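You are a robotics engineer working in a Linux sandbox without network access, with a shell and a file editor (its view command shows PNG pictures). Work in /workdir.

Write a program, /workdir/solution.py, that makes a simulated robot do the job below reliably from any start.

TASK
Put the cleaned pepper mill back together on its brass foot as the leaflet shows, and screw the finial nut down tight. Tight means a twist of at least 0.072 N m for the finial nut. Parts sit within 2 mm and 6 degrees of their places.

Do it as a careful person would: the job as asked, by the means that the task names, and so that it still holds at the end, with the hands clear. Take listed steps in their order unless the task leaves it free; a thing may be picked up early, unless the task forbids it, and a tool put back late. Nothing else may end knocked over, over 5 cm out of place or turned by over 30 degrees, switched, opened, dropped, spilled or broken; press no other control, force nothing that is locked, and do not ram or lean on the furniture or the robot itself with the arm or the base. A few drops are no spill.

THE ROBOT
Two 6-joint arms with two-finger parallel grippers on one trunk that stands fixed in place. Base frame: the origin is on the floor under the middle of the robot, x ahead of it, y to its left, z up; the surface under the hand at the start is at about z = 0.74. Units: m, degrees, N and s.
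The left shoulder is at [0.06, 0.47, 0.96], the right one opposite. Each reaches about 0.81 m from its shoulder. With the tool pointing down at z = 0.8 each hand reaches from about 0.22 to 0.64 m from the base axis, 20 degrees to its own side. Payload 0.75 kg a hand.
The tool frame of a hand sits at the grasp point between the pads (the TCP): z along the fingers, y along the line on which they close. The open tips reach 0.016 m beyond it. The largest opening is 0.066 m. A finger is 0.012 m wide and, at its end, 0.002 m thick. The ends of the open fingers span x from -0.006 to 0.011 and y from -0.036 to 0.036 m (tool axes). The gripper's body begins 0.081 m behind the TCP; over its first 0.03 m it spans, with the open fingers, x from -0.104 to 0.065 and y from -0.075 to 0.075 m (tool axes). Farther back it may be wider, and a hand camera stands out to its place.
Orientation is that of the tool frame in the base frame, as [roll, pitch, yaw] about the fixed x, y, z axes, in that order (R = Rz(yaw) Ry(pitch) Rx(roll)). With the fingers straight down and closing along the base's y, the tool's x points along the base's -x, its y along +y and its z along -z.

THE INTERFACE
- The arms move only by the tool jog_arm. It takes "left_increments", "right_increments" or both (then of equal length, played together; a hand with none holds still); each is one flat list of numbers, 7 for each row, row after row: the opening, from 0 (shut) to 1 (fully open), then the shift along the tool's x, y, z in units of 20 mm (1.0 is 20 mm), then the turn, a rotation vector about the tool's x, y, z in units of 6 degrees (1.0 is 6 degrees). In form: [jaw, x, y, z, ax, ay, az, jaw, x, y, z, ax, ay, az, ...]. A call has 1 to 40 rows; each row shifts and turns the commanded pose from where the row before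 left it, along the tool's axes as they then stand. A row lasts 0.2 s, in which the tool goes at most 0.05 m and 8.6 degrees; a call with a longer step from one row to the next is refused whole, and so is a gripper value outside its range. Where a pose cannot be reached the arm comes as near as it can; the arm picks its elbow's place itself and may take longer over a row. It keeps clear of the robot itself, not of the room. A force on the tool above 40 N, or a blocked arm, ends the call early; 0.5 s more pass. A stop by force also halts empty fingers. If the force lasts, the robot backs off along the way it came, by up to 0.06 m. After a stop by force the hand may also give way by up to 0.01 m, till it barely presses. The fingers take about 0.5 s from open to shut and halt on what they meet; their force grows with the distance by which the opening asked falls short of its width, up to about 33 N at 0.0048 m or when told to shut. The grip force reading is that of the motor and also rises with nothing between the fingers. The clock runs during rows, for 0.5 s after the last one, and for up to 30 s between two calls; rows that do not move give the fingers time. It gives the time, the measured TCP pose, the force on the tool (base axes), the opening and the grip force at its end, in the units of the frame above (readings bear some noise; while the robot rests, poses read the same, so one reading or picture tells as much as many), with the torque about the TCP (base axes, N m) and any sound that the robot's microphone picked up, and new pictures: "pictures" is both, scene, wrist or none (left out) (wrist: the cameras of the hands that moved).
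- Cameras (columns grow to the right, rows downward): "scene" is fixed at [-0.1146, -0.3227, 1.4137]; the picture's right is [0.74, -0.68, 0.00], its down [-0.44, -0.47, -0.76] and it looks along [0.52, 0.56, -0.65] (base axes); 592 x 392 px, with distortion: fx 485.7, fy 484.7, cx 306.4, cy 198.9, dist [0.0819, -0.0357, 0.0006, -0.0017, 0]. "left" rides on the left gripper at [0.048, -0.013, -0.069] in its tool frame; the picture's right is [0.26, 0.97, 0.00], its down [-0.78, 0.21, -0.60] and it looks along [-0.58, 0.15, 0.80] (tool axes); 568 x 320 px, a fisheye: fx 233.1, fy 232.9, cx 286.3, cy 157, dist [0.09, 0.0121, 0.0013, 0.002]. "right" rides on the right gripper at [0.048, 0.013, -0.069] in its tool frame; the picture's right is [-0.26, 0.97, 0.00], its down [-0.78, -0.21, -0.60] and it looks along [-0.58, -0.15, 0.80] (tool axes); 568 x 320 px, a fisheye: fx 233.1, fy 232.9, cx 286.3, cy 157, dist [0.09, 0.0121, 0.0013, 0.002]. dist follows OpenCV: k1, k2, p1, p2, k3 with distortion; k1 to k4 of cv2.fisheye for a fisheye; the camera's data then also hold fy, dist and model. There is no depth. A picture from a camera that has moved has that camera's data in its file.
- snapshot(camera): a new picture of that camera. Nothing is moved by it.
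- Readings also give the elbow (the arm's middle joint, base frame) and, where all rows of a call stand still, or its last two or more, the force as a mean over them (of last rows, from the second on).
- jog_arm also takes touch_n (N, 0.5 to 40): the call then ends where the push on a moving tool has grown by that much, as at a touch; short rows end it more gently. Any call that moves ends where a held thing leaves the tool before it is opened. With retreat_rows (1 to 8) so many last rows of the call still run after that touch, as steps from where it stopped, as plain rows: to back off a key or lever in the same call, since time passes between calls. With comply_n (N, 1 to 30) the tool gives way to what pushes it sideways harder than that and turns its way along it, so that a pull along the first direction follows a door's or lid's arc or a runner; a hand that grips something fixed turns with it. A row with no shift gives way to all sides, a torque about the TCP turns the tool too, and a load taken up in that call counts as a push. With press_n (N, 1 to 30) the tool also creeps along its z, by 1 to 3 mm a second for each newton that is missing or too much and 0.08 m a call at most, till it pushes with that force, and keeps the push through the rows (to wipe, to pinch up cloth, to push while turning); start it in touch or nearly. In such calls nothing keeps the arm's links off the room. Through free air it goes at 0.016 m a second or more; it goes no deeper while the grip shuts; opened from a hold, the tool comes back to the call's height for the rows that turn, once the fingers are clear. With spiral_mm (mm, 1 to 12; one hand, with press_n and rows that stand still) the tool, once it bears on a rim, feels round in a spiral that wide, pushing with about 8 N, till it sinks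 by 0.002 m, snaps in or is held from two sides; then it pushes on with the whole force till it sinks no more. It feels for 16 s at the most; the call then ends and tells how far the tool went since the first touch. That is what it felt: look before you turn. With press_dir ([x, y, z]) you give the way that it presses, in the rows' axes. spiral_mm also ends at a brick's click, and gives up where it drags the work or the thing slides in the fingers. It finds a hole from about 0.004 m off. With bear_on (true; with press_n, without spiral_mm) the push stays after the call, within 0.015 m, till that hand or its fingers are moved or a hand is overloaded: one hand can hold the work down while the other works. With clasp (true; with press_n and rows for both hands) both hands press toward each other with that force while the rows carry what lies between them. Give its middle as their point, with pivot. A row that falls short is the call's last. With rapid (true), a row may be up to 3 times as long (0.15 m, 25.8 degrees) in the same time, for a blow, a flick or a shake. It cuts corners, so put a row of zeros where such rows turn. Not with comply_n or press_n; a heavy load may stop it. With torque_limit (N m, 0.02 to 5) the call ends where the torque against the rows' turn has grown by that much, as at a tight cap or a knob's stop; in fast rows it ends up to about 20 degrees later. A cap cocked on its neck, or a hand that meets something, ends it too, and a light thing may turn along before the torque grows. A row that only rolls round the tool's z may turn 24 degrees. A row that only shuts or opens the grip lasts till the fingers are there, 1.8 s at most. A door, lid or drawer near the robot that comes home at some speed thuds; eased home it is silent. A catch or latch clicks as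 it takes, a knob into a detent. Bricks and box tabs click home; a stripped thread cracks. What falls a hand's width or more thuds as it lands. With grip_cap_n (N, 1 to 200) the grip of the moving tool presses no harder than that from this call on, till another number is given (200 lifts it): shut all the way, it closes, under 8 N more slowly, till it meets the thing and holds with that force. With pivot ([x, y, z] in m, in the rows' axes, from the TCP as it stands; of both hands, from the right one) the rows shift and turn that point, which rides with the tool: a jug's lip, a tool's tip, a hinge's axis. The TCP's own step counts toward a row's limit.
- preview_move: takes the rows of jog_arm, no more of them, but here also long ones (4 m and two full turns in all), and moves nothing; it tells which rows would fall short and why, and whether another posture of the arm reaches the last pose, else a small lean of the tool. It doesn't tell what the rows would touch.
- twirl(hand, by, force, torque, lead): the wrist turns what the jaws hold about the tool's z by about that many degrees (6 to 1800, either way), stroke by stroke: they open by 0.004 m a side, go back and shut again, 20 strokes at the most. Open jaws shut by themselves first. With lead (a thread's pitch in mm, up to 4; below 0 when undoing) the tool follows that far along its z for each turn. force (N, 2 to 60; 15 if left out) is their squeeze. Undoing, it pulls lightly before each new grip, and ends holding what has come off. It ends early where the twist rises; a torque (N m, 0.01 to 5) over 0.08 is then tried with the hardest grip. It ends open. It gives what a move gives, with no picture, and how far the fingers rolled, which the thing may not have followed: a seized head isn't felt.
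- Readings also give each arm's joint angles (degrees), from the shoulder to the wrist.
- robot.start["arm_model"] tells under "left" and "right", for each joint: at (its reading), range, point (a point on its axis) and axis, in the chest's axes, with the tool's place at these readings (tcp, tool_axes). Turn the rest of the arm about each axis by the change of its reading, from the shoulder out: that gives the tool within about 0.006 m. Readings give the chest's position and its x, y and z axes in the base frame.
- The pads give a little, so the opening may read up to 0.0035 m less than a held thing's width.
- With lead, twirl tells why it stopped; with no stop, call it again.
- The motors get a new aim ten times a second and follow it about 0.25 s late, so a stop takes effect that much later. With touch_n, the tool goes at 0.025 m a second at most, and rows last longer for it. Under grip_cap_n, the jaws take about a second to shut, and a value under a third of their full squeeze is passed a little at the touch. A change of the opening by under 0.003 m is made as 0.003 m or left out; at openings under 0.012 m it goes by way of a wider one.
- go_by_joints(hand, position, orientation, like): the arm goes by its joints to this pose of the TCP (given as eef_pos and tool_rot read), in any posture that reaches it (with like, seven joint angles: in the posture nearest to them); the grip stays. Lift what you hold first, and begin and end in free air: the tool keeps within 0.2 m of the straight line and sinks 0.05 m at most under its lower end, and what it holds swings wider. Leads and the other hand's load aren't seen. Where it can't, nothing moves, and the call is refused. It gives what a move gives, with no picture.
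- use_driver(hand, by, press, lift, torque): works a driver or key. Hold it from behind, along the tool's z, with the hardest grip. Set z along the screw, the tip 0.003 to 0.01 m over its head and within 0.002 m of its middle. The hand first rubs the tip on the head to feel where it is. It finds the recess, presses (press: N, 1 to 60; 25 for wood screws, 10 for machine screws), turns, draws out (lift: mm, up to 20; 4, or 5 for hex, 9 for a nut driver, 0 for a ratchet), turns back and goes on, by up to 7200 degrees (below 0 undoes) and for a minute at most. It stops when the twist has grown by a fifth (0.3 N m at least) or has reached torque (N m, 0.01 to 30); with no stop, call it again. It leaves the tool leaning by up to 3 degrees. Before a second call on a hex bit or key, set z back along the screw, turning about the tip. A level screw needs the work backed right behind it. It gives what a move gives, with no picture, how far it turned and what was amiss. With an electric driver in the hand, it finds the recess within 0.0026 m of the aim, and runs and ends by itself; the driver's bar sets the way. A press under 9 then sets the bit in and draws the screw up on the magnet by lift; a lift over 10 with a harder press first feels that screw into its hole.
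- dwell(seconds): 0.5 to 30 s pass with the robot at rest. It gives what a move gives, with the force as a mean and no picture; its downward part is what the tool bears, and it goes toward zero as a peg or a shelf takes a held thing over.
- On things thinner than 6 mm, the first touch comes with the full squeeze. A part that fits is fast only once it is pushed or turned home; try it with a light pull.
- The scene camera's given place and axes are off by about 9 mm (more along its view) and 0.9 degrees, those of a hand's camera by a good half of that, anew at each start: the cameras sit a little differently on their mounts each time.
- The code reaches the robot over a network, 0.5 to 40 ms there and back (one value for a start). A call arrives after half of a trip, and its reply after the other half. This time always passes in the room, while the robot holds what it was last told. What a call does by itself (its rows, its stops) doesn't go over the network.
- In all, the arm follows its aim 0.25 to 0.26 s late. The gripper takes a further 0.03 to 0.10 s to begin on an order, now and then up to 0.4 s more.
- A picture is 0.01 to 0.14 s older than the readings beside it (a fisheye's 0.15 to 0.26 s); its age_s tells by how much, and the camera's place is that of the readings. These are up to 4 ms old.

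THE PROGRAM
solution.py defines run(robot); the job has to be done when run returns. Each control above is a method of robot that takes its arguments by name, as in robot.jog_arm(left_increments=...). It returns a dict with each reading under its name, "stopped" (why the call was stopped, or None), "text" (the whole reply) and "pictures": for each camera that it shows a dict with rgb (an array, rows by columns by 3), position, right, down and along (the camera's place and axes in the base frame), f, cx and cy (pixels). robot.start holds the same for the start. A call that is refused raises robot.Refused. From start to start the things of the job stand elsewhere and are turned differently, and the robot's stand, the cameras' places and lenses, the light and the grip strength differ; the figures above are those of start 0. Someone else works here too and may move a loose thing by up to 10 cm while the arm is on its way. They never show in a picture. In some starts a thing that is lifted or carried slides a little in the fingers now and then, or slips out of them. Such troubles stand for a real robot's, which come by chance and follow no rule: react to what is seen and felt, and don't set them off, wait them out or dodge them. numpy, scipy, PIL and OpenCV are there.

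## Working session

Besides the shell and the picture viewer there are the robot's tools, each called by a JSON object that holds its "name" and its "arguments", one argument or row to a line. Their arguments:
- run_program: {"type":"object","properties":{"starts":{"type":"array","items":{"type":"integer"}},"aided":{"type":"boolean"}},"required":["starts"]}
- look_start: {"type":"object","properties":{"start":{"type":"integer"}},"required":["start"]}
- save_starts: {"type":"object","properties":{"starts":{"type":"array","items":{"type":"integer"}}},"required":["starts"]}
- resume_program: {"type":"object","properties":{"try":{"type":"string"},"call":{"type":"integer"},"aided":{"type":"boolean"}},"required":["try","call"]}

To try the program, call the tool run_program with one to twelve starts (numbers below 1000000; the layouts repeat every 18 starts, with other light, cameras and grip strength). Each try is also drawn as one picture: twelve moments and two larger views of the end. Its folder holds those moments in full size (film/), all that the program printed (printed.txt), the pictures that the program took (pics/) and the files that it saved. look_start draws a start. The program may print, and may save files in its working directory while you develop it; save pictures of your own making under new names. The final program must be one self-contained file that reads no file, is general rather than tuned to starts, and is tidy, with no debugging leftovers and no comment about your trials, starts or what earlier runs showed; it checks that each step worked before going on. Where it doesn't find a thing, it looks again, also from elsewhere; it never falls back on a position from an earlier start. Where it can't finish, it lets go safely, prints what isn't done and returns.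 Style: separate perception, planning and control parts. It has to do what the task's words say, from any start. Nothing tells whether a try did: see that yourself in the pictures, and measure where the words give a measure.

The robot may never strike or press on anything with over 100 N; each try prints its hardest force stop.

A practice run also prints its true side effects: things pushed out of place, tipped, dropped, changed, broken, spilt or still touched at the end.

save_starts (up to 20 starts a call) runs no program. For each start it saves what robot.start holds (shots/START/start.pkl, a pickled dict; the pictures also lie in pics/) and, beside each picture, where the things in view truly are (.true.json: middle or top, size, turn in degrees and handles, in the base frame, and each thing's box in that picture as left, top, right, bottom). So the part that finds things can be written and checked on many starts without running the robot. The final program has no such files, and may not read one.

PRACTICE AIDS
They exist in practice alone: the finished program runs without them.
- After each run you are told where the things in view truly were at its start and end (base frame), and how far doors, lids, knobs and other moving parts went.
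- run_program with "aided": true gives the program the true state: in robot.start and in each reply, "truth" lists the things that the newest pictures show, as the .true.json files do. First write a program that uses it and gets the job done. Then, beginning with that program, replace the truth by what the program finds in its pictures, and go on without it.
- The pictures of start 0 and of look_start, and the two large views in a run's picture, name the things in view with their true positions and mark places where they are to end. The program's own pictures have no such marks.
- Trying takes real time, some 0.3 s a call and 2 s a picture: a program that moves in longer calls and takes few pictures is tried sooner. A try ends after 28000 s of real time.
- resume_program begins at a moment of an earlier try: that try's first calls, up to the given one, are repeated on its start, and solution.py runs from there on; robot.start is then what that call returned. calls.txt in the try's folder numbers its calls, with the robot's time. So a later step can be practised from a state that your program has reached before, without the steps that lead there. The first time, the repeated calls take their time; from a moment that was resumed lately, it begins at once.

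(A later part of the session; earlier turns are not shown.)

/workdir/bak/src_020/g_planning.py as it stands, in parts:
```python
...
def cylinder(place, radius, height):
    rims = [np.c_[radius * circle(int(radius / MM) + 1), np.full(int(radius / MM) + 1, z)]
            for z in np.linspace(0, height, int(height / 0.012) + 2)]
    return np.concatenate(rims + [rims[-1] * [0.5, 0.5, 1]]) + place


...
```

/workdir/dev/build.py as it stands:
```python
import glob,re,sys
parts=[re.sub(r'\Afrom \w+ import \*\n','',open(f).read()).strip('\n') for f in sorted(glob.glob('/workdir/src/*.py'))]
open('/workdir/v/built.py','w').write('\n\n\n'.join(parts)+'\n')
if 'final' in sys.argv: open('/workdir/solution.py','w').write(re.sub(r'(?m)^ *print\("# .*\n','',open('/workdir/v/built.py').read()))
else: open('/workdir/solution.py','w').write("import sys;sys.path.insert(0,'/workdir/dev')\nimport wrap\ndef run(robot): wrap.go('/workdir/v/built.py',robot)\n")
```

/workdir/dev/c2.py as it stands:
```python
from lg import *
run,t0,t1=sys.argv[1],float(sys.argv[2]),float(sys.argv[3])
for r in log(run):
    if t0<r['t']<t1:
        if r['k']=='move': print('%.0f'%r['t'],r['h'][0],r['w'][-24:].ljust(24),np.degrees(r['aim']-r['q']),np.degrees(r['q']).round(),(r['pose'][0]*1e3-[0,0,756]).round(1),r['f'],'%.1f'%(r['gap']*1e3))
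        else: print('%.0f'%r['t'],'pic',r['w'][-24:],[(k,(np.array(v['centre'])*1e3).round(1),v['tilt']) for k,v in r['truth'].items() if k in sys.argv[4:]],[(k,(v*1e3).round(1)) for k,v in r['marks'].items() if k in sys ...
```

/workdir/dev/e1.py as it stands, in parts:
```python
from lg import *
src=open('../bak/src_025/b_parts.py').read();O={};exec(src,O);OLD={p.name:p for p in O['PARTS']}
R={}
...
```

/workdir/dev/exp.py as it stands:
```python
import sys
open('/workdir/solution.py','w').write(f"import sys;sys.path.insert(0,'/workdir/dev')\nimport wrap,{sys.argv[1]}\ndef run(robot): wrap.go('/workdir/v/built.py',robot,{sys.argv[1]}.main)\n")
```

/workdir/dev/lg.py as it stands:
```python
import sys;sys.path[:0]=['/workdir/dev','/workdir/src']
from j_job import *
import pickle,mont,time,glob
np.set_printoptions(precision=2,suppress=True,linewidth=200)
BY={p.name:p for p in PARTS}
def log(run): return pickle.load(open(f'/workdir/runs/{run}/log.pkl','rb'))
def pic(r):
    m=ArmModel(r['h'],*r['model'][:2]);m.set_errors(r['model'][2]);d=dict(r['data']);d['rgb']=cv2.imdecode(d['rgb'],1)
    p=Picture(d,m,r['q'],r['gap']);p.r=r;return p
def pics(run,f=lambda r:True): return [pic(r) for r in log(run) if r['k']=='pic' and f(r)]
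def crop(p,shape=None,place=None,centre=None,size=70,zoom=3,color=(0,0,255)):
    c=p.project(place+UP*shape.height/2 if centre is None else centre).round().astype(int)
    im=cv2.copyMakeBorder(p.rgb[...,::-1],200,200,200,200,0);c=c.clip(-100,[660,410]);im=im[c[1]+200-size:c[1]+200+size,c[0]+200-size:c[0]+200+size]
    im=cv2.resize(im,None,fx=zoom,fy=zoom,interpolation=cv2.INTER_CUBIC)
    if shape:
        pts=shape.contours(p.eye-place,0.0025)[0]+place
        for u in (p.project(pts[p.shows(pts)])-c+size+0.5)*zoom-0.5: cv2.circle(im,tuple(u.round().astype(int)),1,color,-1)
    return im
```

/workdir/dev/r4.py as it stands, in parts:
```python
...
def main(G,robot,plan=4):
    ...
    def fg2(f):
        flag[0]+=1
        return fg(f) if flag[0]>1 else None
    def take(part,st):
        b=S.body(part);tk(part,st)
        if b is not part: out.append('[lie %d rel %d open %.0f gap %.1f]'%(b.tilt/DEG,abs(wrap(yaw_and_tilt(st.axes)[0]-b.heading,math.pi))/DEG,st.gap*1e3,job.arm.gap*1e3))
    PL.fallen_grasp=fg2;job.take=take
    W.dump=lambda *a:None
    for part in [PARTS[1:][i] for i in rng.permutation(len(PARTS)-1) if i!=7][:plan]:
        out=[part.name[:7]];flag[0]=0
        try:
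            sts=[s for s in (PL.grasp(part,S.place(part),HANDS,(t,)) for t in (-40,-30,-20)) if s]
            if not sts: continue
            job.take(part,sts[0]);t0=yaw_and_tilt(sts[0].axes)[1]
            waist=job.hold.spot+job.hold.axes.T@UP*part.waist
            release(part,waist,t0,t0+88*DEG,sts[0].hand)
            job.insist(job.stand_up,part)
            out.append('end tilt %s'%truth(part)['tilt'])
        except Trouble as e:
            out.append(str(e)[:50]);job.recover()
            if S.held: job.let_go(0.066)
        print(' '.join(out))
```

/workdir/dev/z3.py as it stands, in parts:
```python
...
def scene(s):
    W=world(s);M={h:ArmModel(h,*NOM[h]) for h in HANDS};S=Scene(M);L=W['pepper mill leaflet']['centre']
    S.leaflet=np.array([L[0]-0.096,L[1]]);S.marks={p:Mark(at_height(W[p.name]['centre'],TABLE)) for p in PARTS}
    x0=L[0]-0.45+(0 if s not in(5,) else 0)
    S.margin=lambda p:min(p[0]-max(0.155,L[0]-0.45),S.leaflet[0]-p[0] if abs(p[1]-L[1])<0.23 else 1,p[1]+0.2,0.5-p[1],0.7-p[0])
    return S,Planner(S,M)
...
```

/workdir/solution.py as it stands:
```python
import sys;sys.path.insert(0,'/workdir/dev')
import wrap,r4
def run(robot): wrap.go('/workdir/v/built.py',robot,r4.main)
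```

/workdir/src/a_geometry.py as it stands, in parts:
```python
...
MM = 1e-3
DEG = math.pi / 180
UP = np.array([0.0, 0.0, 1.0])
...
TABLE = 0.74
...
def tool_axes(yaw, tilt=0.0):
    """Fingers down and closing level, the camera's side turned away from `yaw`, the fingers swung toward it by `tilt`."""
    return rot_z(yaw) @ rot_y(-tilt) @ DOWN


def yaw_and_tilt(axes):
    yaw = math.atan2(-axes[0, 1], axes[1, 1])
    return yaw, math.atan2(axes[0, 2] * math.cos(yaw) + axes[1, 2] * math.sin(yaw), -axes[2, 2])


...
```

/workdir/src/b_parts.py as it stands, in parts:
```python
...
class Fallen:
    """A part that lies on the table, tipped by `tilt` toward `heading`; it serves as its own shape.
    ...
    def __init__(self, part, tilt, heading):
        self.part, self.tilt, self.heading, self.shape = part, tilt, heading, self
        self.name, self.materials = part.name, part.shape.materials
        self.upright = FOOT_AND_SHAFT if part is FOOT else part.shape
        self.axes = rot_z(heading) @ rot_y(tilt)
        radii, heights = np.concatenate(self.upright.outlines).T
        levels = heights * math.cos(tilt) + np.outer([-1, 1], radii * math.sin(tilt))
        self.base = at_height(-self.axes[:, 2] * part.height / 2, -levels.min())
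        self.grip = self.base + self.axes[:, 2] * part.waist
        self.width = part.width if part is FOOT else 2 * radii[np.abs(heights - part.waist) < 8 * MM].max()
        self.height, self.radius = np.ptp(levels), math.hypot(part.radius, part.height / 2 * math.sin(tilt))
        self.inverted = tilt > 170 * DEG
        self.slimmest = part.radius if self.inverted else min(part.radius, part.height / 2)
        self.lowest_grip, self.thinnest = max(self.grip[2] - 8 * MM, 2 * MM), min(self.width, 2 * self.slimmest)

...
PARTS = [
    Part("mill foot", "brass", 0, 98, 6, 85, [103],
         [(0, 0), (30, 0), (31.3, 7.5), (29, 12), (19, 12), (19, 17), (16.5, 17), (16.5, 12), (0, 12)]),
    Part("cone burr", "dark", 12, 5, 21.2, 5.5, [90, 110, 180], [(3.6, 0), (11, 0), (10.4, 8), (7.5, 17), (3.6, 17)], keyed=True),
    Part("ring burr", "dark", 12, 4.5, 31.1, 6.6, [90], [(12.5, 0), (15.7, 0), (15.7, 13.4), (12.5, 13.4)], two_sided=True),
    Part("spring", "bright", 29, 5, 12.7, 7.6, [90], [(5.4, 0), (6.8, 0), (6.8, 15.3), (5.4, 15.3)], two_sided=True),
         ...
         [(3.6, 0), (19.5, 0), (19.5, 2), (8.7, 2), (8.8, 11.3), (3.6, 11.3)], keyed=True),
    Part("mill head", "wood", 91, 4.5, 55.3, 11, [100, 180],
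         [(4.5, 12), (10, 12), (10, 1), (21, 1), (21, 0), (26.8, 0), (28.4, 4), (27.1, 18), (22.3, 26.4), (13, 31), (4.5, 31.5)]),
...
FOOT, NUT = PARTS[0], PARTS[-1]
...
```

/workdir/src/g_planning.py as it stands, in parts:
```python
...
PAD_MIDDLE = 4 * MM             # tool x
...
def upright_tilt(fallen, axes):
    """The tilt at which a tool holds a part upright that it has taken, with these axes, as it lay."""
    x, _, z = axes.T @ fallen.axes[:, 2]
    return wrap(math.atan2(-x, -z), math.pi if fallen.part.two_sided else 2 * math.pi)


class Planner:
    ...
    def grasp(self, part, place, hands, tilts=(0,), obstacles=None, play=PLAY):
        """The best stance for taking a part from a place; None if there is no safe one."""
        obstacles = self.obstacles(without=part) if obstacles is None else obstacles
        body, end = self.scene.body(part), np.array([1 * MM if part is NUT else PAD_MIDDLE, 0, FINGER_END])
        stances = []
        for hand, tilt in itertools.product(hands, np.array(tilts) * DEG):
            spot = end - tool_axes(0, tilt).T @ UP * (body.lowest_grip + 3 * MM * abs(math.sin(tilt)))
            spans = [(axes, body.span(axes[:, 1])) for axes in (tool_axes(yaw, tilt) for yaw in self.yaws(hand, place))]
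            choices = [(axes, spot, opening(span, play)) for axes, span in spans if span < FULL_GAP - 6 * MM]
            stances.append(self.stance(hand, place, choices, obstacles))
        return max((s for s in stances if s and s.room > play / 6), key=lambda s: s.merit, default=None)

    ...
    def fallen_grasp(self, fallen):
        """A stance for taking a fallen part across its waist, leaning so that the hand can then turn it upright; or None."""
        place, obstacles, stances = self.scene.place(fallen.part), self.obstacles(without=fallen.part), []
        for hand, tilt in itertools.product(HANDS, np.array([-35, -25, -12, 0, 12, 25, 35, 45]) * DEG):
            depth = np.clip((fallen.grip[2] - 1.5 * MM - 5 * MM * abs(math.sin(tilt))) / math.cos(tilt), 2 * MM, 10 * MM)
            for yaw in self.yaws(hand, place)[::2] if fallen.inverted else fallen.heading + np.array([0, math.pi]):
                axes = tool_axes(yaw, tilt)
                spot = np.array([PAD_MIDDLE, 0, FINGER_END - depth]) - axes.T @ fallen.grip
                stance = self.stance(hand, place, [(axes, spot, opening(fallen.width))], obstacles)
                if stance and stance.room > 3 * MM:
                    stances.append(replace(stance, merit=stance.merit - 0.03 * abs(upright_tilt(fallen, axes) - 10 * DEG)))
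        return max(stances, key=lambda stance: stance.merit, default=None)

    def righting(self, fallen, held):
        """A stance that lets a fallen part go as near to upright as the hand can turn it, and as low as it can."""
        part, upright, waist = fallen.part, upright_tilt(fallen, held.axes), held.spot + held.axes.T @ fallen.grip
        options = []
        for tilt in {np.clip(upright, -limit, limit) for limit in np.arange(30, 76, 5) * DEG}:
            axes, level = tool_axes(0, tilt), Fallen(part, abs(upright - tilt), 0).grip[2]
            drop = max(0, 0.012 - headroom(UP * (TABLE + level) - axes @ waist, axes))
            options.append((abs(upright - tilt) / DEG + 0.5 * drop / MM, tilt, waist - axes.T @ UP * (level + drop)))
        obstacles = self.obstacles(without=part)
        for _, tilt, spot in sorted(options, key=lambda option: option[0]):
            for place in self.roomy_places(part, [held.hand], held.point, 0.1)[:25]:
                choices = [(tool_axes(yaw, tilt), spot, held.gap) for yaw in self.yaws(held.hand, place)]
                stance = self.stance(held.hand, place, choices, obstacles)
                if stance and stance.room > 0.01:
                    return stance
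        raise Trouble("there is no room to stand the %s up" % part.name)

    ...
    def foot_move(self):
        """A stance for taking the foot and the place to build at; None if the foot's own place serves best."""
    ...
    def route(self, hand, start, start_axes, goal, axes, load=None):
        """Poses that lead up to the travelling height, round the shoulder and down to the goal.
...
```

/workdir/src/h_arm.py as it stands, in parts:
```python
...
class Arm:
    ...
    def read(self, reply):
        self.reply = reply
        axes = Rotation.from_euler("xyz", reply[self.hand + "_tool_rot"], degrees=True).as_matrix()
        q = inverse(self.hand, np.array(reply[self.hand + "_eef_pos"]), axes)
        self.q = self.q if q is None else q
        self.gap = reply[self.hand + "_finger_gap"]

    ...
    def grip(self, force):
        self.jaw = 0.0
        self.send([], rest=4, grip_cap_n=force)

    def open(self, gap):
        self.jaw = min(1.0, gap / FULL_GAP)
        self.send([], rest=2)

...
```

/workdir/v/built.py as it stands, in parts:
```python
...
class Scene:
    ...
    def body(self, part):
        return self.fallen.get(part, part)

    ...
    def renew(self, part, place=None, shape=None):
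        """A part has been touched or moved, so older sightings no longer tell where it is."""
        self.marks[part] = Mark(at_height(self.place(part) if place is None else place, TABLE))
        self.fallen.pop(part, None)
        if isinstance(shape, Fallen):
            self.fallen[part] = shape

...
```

```bash
cd /workdir; cat > dev/f5.py <<'EOF'
from lg import *
import glob,collections
for d in sorted(glob.glob('/workdir/runs/0[23]*')):
    run=d.split('/')[-1]
    try: L=log(run)
    except Exception as e: continue
    seq=[]
    for r in L:
        if r.get('k')=='pic' and 'mill head' in r['truth'] and r.get('held')!='mill head':
            t=r['truth']['mill head'];v=(t['tilt'],round(t['centre'][2]*1e3-740))
            if not seq or seq[-1]!=v: seq.append(v)
    if any(v[0]>20 for v in seq): print(run,seq[:30])
EOF
python dev/f5.py; grep -h "mill he" runs/02[678]*/printed.txt | cut -c1-200
```

```text
028_start15 [(0, 16), (180, 16), (180, 17), (180, 16), (0, 16)]
028_start6 [(0, 16), (180, 16), (178, 17), (180, 16), (179, 17), (180, 16)]
030_start0 [(0, 16), (180, 16), (179, 16), (180, 16), (179, 16), (180, 16), (179, 17), (180, 16), (179, 16), (180, 16), (179, 16), (180, 16), (179, 16), (180, 16), (179, 17), (180, 16), (179, 17), (180, 16), (179, 17), (180, 16), (179, 17), (180, 16), (179, 16), (180, 16), (179, 16), (180, 16), (180, 17), (180, 16), (179, 17), (180, 16)]
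030_start10 [(0, 16), (180, 16), (179, 16), (180, 16), (179, 16), (180, 16), (180, 17), (180, 16), (179, 16), (180, 16), (179, 16), (180, 16), (179, 16), (180, 16), (179, 16), (180, 16), (179, 16), (180, 16), (179, 16), (180, 16), (179, 17), (180, 16), (179, 16), (180, 16), (179, 16), (180, 16), (179, 16), (180, 16), (180, 17), (180, 16)]
030_start15 [(0, 16), (180, 16), (179, 16), (180, 16), (179, 16), (180, 16), (179, 16), (180, 16), (180, 17), (180, 16), (180, 17), (180, 16), (179, 16), (180, 16), (179, 16), (180, 16), (0, 16)]
030_start3 [(0, 16), (180, 16), (179, 17), (180, 16), (178, 17), (180, 16), (179, 16), (180, 16), (179, 16), (180, 16), (179, 16), (180, 16), (179, 16), (180, 16), (178, 17), (180, 16), (179, 16), (180, 16), (179, 16), (180, 16), (179, 16), (180, 16), (179, 16), (180, 16), (179, 16), (180, 16), (179, 16), (180, 16), (179, 16), (180, 16)]
mill he 180=180/0 [-35>75 of 145] 180=up! [-35>75 of 145] 0=up
mill he 180=180/0 [-35>75 of 145] 180=up! [-35>75 of 145] 180=up!
```

```bash
cd /workdir; python dev/c2.py 030_start0 2926 2945 "brass band" | cut -c1-200; python dev/c2.py 030_start10 448 470 "shaft guide" | cut -c1-200
```

```text
2932 r stand_up/take            [ 0.37 -1.71 -0.2  -0.12  0.09  0.32] [-55.  21.  80.   4.  79.  -3.] [ 327.8 -103.2  204.1] [7.2, 12.2, 0.7] 42.0
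2934 r stand_up/take            [ 0.31 -0.59  0.25 -0.16 -0.44  0.28] [-55.  31.  92.   4.  58.  -3.] [ 328.1 -103.3   67.7] [0.9, 1.6, 4.7] 42.0
2934 pic stand_up/take/sight/look [('brass band', array([ 328., -108.,  767.]), 90)] [('brass band', array([ 325.9, -107.2,  740. ]))]
2936 r stand_up/take/line       [ 0.33 -0.47  0.17 -0.08 -0.34  0.29] [-55.  35.  93.   4.  53.  -3.] [ 328.  -102.9   32.2] [0.4, 2.2, 3.0] 42.0
2936 pic stand_up/take/sight/look [('brass band', array([ 328., -108.,  767.]), 90)] [('brass band', array([ 325.9, -107.2,  740. ]))]
2937 r nd_up/take/close_on/trim [ 0.32 -0.41 -0.4  -0.08  0.28 -0.13] [-55.  35.  93.   5.  52.  -3.] [ 328.6 -105.    30.3] [1.0, -0.1, 2.4] 42.0
2938 r nd_up/take/close_on/trim [ 0.25 -0.47 -0.36 -0.02  0.13  0.06] [-55.  35.  93.   4.  52.  -3.] [ 328.8 -104.    30. ] [0.9, 2.7, 2.3] 42.0
2940 r nd_up/take/close_on/sink [ 0.3  -0.42 -0.09 -0.31  0.    0.15] [-55.  36.  93.   4.  50.  -3.] [ 329.1 -103.4   20.7] [1.1, 1.3, 3.6] 42.0
2941 r nd_up/take/close_on/sink [ 0.28 -0.34 -0.18 -0.32  0.06  0.15] [-55.  36.  93.   4.  50.  -3.] [ 329.1 -103.7   18.7] [1.7, 2.1, 3.2] 42.0
2943 r nd_up/take/close_on/grip [ 0.27 -0.51 -0.26 -0.2   0.12  0.07] [-55.  37.  94.   4.  50.  -3.] [ 328.3 -104.3   17. ] [2.3, 3.0, 4.5] 5.8
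2944 r recover/relax            [ 0.   -1.12 -0.43 -0.12 -0.14 -0.03] [-55.  37.  93.   4.  50.  -3.] [ 328.5 -104.6   17.1] [-0.5, -1.4, -1.0] 5.8
449 r take/use/park            [ 0.32 -0.56 -0.43 -0.1   0.31  0.27] [ -1. -17. 111.   2.  86.  -2.] [ 328.7 -469.6  284.1] [7.7, 1.9, 1.9] 65.9
451 r take/use/park            [ 0.28 -0.07 -1.12 -0.1   0.04 -0.26] [ -1. -17. 111.   2.  86.  -2.] [ 329.7 -470.8  284.6] [-6.6, -0.9, -4.2] 65.9
455 l take                     [ 0.05 -0.8  -0.46 -0.32 -0.07 -0.19] [ 49.  54.  30. -34. 120. -56.] [456.8 167.8 202.9] [-14.1, 15.7, -2.7] 54.6
458 l take                     [-0.35 -0.43 -0.26 -0.01  0.    0.1 ] [ 49.  61.  47. -30.  99. -43.] [456.8 169.6  46.8] [1.3, -1.4, 2.7] 54.6
458 pic take/sight/look [('shaft guide', array([460., 182., 744.]), 0)] [('shaft guide', array([459.3, 183.4, 740. ]))]
460 l take/line                [-0.3  -0.59 -0.79 -0.07 -0.01  0.09] [ 49.  65.  46. -29.  96. -41.] [457.2 169.3  10.7] [-10.3, 12.5, 4.7] 54.6
460 pic take/sight/look [('shaft guide', array([460., 182., 744.]), 0)] [('shaft guide', array([459.1, 183.5, 740. ]))]
461 l take/close_on/sink       [-0.16 -0.6  -0.86 -0.52  0.01  0.38] [ 49.  66.  46. -29.  96. -41.] [457.6 170.6   0.1] [-10.7, 11.8, 5.5] 54.6
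462 l take/close_on/sink       [-0.15 -0.5  -0.78 -0.5  -0.05  0.49] [ 49.  67.  46. -29.  96. -41.] [458.2 170.2  -0.6] [-10.0, 9.4, 4.2] 54.6
465 l take/close_on/grip       [-0.15 -0.98 -0.12 -0.14 -0.08  0.08] [ 49.  67.  45. -30.  96. -40.] [460.  169.8  -2. ] [-1.4, 0.9, 1.1] 0.0
466 l recover/relax            [ 0.   -1.32 -0.69 -0.03  0.28 -0.02] [ 49.  67.  45. -30.  95. -40.] [460.  169.8  -3.1] [-2.3, 3.6, -0.8] 0.0
467 l recover/open             [ 0.   -1.34 -0.62  0.01  0.25 -0.07] [ 49.  67.  45. -30.  95. -40.] [460.2 169.7  -2.9] [0.6, -2.0, -1.8] 32.0
```

```bash
cd /workdir; cat > dev/ed.py <<'EOF'
def sub(f,*pairs):
    s=open('/workdir/src/'+f).read()
    for a,b in pairs:
        assert s.count(a)==1,(f,a,s.count(a))
        s=s.replace(a,b)
    open('/workdir/src/'+f,'w').write(s)
EOF
cd dev; python - <<'EOF'
from ed import sub
sub('b_parts.py',('55.3, 11, [100, 180]','55.3, 6, [180]'),('min(self.width, 2 * self.slimmest)','min(self.width, 2 * self.slimmest - 6 * MM)'))
sub('g_planning.py',('np.array([-35, -25, -12, 0, 12, 25, 35, 45])','np.array([-45, -35, -25, -12, 0, 12, 25, 35, 45])'),
('stance.merit - 0.03 * abs(upright','stance.merit - 0.05 * abs(upright'),('np.arange(30, 76, 5)','np.arange(30, 91, 5)'),
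('''        body, end = self.scene.body(part), np.array([1 * MM if part is NUT else PAD_MIDDLE, 0, FINGER_END])
        stances = []
''','''        body, stances = self.scene.body(part), []
'''),
('''            spot = end - tool_axes(0, tilt).T @ UP * (body.lowest_grip + 3 * MM * abs(math.sin(tilt)))
''','''            end = np.array([1 * MM if part is NUT and not tilt else PAD_MIDDLE + 6 * MM * math.sin(tilt), 0, FINGER_END])
            spot = end - tool_axes(0, tilt).T @ UP * (body.lowest_grip + 1 * MM * abs(math.sin(tilt)))
'''))
EOF
cat > f6.py <<'EOF'
from z3 import *
for s in range(18):
    out=[];t=time.time()
    S,P=scene(s);i=9;part=PARTS[i]
    mv=P.foot_move()
    if mv: S.renew(FOOT,mv[1])
    for q in PARTS[1:i]: del S.marks[q]
    S.built=i;f=Fallen(part,math.pi,0);S.renew(part,None,f)
    try:
        st=P.fallen_grasp(f);del S.marks[part];r=P.righting(f,st)
        load=st.spot+cylinder(-UP*2*MM,f.radius+2*MM,f.height+3*MM)@st.axes
        P.route(st.hand,st.point+UP*0.05,st.axes,r.point+UP*0.05,r.axes,np.array([load.min(0),load.max(0)]))
        left=abs(upright_tilt(f,st.axes)-yaw_and_tilt(r.axes)[1]);w=r.point+r.axes@(st.spot+st.axes.T@f.grip)
        out.append('%s>%s left %d drop %d'%(d(st),d(r),left/DEG,(w[2]-TABLE-Fallen(part,left,0).grip[2])*1e3))
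    except Trouble as e: out.append(str(e))
    print(s,'%.0fs'%(time.time()-t),' | '.join(out))
EOF
python f6.py
```

```text
0 1s l55/-45 r9>l-70/90 r12 left 45 drop 49
1 1s l-50/-45 r9>l-99/90 r12 left 45 drop 49
2 1s l-61/-45 r9>l-99/90 r12 left 45 drop 49
3 0s l-68/-45 r9>l-76/90 r12 left 45 drop 49
4 0s l-142/-45 r9>l-128/90 r12 left 45 drop 49
5 0s l66/-45 r9>l-86/90 r12 left 45 drop 49
6 1s l-41/-45 r9>l-92/90 r12 left 45 drop 49
7 1s l-45/-45 r9>l-59/90 r12 left 45 drop 49
8 1s l63/-45 r9>l-56/90 r12 left 45 drop 49
9 0s l-37/-45 r9>l-101/90 r12 left 45 drop 49
10 1s l-58/-45 r9>l-74/90 r12 left 45 drop 49
11 1s l-49/-45 r9>l-118/90 r12 left 45 drop 49
12 1s l-90/-45 r9>l-101/90 r12 left 45 drop 49
13 1s l-27/-45 r9>l-43/90 r11 left 45 drop 49
14 1s l59/-45 r9>l-101/90 r12 left 45 drop 49
15 0s l60/-45 r9>l-59/90 r12 left 45 drop 49
16 1s l-109/-45 r9>l-99/90 r12 left 45 drop 49
17 1s l53/-45 r8>l-57/90 r12 left 45 drop 49
```

```bash
cd /workdir; python dev/build.py; python - <<'EOF'
s=open('dev/r4.py').read()
s=s.replace("for part in [PARTS[1:][i] for i in rng.permutation(len(PARTS)-1) if i!=7][:plan]:\n        out=[part.name[:7]];flag[0]=0","Job.TRIES=1\n    for part in [PARTS[9]]*3+[PARTS[8]]:\n        out=[part.name[:7]];flag[0]=1")
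s=s.replace("for t in (-40,-30,-20))","for t in (-30,-20))").replace("t0+88*DEG","t0+100*DEG")
open('dev/r5.py','w').write(s)
EOF
python dev/exp.py r5
```

```text
(no output)
```

{"name": "run_program", "arguments": {
  "starts": [0,3,13],
  "aided": true
}}

```text
start 0: the program ran to its end; ended at 493 s after 289 calls; force stops 0; side effects: none; picture: runs/031_start0/film.png
truly, at the start (base frame, m): mill foot middle [0.406, 0.215, 0.807], turned 147.0 degrees; cone burr middle [0.49, 0.203, 0.749], turned 158.0 degrees; ring burr middle [0.307, 0.099, 0.747], turned 117.0 degrees; spring middle [0.526, 0.352, 0.748], turned -53.0 degrees; shaft guide middle [0.301, 0.209, 0.744], turned 18.0 degrees; tall barrel middle [0.31, 0.408, 0.764], turned -67.0 degrees; brass band middle [0.3, -0.099, 0.746], turned -149.0 degrees; short barrel middle [0.448, 0.016, 0.754], turned -85.0 degrees; drive plate middle [0.532, 0.047, 0.746], turned 134.0 degrees; mill head middle [0.452, 0.33, 0.756], turned -45.0 degrees; finial nut middle [0.528, 0.132, 0.75], turned -85.0 degrees; pepper mill leaflet middle [0.675, 0.217, 0.873], turned -91.0 degrees
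truly, at the end (base frame, m): mill foot middle [0.406, 0.215, 0.807], turned 147.0 degrees; cone burr middle [0.49, 0.203, 0.749], turned 158.0 degrees; ring burr middle [0.307, 0.099, 0.747], turned 117.0 degrees; spring middle [0.526, 0.352, 0.748], turned -53.0 degrees; shaft guide middle [0.301, 0.209, 0.744], turned 18.0 degrees; tall barrel middle [0.31, 0.408, 0.764], turned -67.0 degrees; brass band middle [0.3, -0.099, 0.746], turned -149.0 degrees; short barrel middle [0.448, 0.016, 0.754], turned -85.0 degrees; drive plate middle [0.411, 0.381, 0.746], turned 89.0 degrees; mill head middle [0.45, 0.442, 0.756], turned -66.0 degrees; finial nut middle [0.528, 0.132, 0.75], turned -85.0 degrees; blue napkin middle [0.4, -0.411, 0.759], its own corners [[0.316, -0.414, 0.75], [0.394, -0.519, 0.742], [0.442, -0.312, 0.76], [0.369, -0.293, 0.743]], 21% lying open; pepper mill leaflet middle [0.675, 0.217, 0.873], turned -91.0 degrees; folded orange t-shirt middle [0.362, 0.815, 0.771], turned -89.0 degrees; folded orange t-shirt middle [0.365, 0.819, 0.75], turned -91.0 degrees
mill he [lie 180 rel 19 open 66 gap 54.8] end tilt 0
mill he [lie 180 rel 36 open 66 gap 56.0] end tilt 0
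mill he [lie 180 rel 19 open 66 gap 55.1] end tilt 0
drive p end tilt 0
calls 289

start 3: the program ran to its end; ended at 453 s after 278 calls; force stops 0; side effects: none; picture: runs/031_start3/film.png
truly, at the start (base frame, m): mill foot middle [0.312, 0.234, 0.807], turned 97.0 degrees; cone burr middle [0.455, 0.169, 0.749], turned -139.0 degrees; ring burr middle [0.464, 0.065, 0.747], turned 124.0 degrees; spring middle [0.389, 0.148, 0.748], turned 145.0 degrees; shaft guide middle [0.404, -0.108, 0.744], turned 130.0 degrees; tall barrel middle [0.301, 0.396, 0.764], turned 47.0 degrees; brass band middle [0.41, -0.027, 0.746], turned -111.0 degrees; short barrel middle [0.522, -0.168, 0.754], turned -31.0 degrees; drive plate middle [0.405, 0.096, 0.746], turned -5.0 degrees; mill head middle [0.466, 0.294, 0.756], turned 30.0 degrees; finial nut middle [0.397, 0.34, 0.75], turned 149.0 degrees; pepper mill leaflet middle [0.673, 0.158, 0.873], turned -90.0 degrees
truly, at the end (base frame, m): mill foot middle [0.312, 0.234, 0.807], turned 97.0 degrees; cone burr middle [0.455, 0.169, 0.749], turned -139.0 degrees; ring burr middle [0.464, 0.065, 0.747], turned 124.0 degrees; spring middle [0.389, 0.148, 0.748], turned 145.0 degrees; shaft guide middle [0.404, -0.108, 0.744], turned 130.0 degrees; tall barrel middle [0.3, 0.394, 0.764], turned 46.0 degrees; brass band middle [0.41, -0.027, 0.746], turned -111.0 degrees; short barrel middle [0.522, -0.168, 0.754], turned -31.0 degrees; drive plate middle [0.33, 0.431, 0.746], turned 3.0 degrees; mill head middle [0.472, 0.444, 0.756], turned -147.0 degrees; finial nut middle [0.397, 0.34, 0.75], turned 149.0 degrees; blue napkin middle [0.4, -0.411, 0.759], its own corners [[0.316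, -0.414, 0.75], [0.394, -0.519, 0.742], [0.442, -0.312, 0.76], [0.369, -0.293, 0.743]], 21% lying open
mill he [lie 180 rel 14 open 66 gap 56.4] end tilt 0
mill he [lie 180 rel 14 open 66 gap 55.2] end tilt 0
mill he [lie 180 rel 88 open 66 gap 55.9] end tilt 0
drive p end tilt 0
calls 278

start 13: the program ran to its end; ended at 330 s after 199 calls; force stops 0; side effects: none; picture: runs/031_start13/film.png
truly, at the start (base frame, m): mill foot middle [0.444, 0.077, 0.807], turned -33.0 degrees; cone burr middle [0.463, 0.162, 0.749], turned 61.0 degrees; ring burr middle [0.232, -0.036, 0.747], turned -77.0 degrees; spring middle [0.453, 0.373, 0.748], turned -167.0 degrees; shaft guide middle [0.305, 0.139, 0.744], turned 67.0 degrees; tall barrel middle [0.28, 0.233, 0.764], turned -15.0 degrees; brass band middle [0.382, 0.188, 0.746], turned 30.0 degrees; short barrel middle [0.455, -0.096, 0.754], turned 108.0 degrees; drive plate middle [0.519, -0.174, 0.746], turned -111.0 degrees; mill head middle [0.349, 0.406, 0.756], turned -34.0 degrees; finial nut middle [0.371, 0.046, 0.75], turned -2.0 degrees; pepper mill leaflet middle [0.62, 0.087, 0.873], turned -90.0 degrees; blue napkin middle [0.35, -0.461, 0.759], its own corners [[0.266, -0.464, 0.75], [0.344, -0.569, 0.742], [0.392, -0.362, 0.76], [0.319, -0.343, 0.743]], 21% lying open
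truly, at the end (base frame, m): mill foot middle [0.444, 0.077, 0.807], turned -33.0 degrees; cone burr middle [0.463, 0.162, 0.749], turned 61.0 degrees; ring burr middle [0.232, -0.036, 0.747], turned -77.0 degrees; spring middle [0.453, 0.373, 0.748], turned -167.0 degrees; shaft guide middle [0.305, 0.139, 0.744], turned 67.0 degrees; tall barrel middle [0.28, 0.233, 0.764], turned -15.0 degrees; brass band middle [0.382, 0.188, 0.746], turned 30.0 degrees; short barrel middle [0.455, -0.096, 0.754], turned 108.0 degrees; drive plate middle [0.345, -0.248, 0.746], turned -81.0 degrees; mill head middle [0.324, 0.406, 0.756], turned 138.0 degrees; finial nut middle [0.371, 0.046, 0.75], turned -2.0 degrees; blue napkin middle [0.35, -0.461, 0.759], its own corners [[0.266, -0.464, 0.75], [0.344, -0.569, 0.742], [0.392, -0.362, 0.76], [0.319, -0.343, 0.743]], 21% lying open; folded orange t-shirt middle [0.312, 0.765, 0.771], turned -89.0 degrees; pepper mill leaflet middle [0.62, 0.087, 0.873], turned -90.0 degrees; folded orange t-shirt middle [0.315, 0.769, 0.75], turned -91.0 degrees
mill he the mill head is not where it was
mill he the mill head is not where it was
mill he [lie 180 rel 4 open 66 gap 55.4] end tilt 0
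drive p [lie 180 rel 5 open 57 gap 37.4] end tilt 0
calls 199
```

```bash
cd /workdir; head -20 runs/031_start13/trace.txt; python dev/c2.py 031_start13 50 130 "mill head" | grep pic | cut -c1-200;  python dev/c2.py 030_start0 1020 1062 "mill head" | grep pic | cut -c1-200; python dev/c2.py 030_start0 1180 1215 "mill head" | grep pic | cut -c1-200
```

```text
58 # take mill head left yaw -12 tilt -30 room 31 at [36. 40.]
73 # take mill head left yaw -2 tilt -30 room 23 at [40. 37.]
84 # take mill head left yaw -168 tilt -30 room 29 at [39. 36.]
103 # set_down left yaw -93 tilt 70 room 11 at [33. 39.]
118 # examine mill head
144 # take mill head left yaw 5 tilt -45 room 9 at [33. 42.]
160 # set_down left yaw -93 tilt 90 room 12 at [33. 39.]
176 # examine mill head
202 # take drive plate right yaw -72 tilt -30 room 19 at [ 52. -19.]
224 # set_down right yaw 150 tilt 70 room 11 at [ 35. -21.]
243 # examine drive plate
271 # take drive plate right yaw -5 tilt -35 room 23 at [ 37. -22.]
286 # set_down right yaw 105 tilt 90 room 12 at [ 33. -21.]
303 # examine drive plate
50 pic survey [('mill head', array([349., 406., 756.]), 0)] []
52 pic survey [('mill head', array([349., 406., 756.]), 0)] []
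53 pic survey [('mill head', array([349., 406., 756.]), 0)] []
54 pic survey [('mill head', array([349., 406., 756.]), 0)] []
66 pic take/sight/look [('mill head', array([402., 363., 756.]), 0)] [('mill head', array([351.2, 405.7, 740. ]))]
73 pic recover/look [('mill head', array([402., 363., 756.]), 0)] [('mill head', array([393. , 370.1, 740. ]))]
77 pic take/sight/look [('mill head', array([402., 363., 756.]), 0)] [('mill head', array([393. , 370.1, 740. ]))]
84 pic recover/look [('mill head', array([402., 363., 756.]), 0)] [('mill head', array([403.3, 361.3, 740. ]))]
93 pic take/sight/look [('mill head', array([402., 363., 756.]), 0)] [('mill head', array([403.5, 361.3, 740. ]))]
95 pic take/sight/look [('mill head', array([402., 363., 756.]), 0)] [('mill head', array([403.7, 361.5, 740. ]))]
101 pic take/lift [('mill head', array([403., 363., 756.]), 0)] []
118 pic set_down/look [('mill head', array([324., 422., 756.]), 180)] [('mill head', array([324.3, 380.1, 740. ]))]
125 pic and_up/examine/view/look [('mill head', array([324., 422., 756.]), 180)] [('mill head', array([324.3, 380.1, 740. ]))]
1023 pic stand_up/set_down/look [('mill head', array([555., 356., 756.]), 180)] [('mill head', array([501.2, 343.7, 740. ]))]
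1030 pic and_up/examine/view/look [('mill head', array([555., 356., 756.]), 180)] [('mill head', array([501.2, 343.7, 740. ]))]
1038 pic and_up/examine/view/look [('mill head', array([555., 356., 756.]), 180)] [('mill head', array([501.2, 343.7, 740. ]))]
1049 pic and_up/examine/view/look [('mill head', array([555., 356., 756.]), 180)] [('mill head', array([501.2, 343.7, 740. ]))]
1057 pic recover/look [('mill head', array([555., 356., 756.]), 180)] []
1182 pic stand_up/set_down/look [('mill head', array([552., 350., 756.]), 180)] [('mill head', array([501.4, 343.2, 740. ]))]
1188 pic and_up/examine/view/look [('mill head', array([552., 350., 756.]), 180)] [('mill head', array([501.4, 343.2, 740. ]))]
1196 pic and_up/examine/view/look [('mill head', array([552., 350., 756.]), 180)] [('mill head', array([501.4, 343.2, 740. ]))]
1208 pic and_up/examine/view/look [('mill head', array([552., 350., 756.]), 180)] [('mill head', array([501.4, 343.2, 740. ]))]
1215 pic recover/look [('mill head', array([552., 350., 756.]), 180)] []
```

```bash
cd /workdir; python dev/build.py; cp -r src bak/src_032
```

```text
(no output)
```

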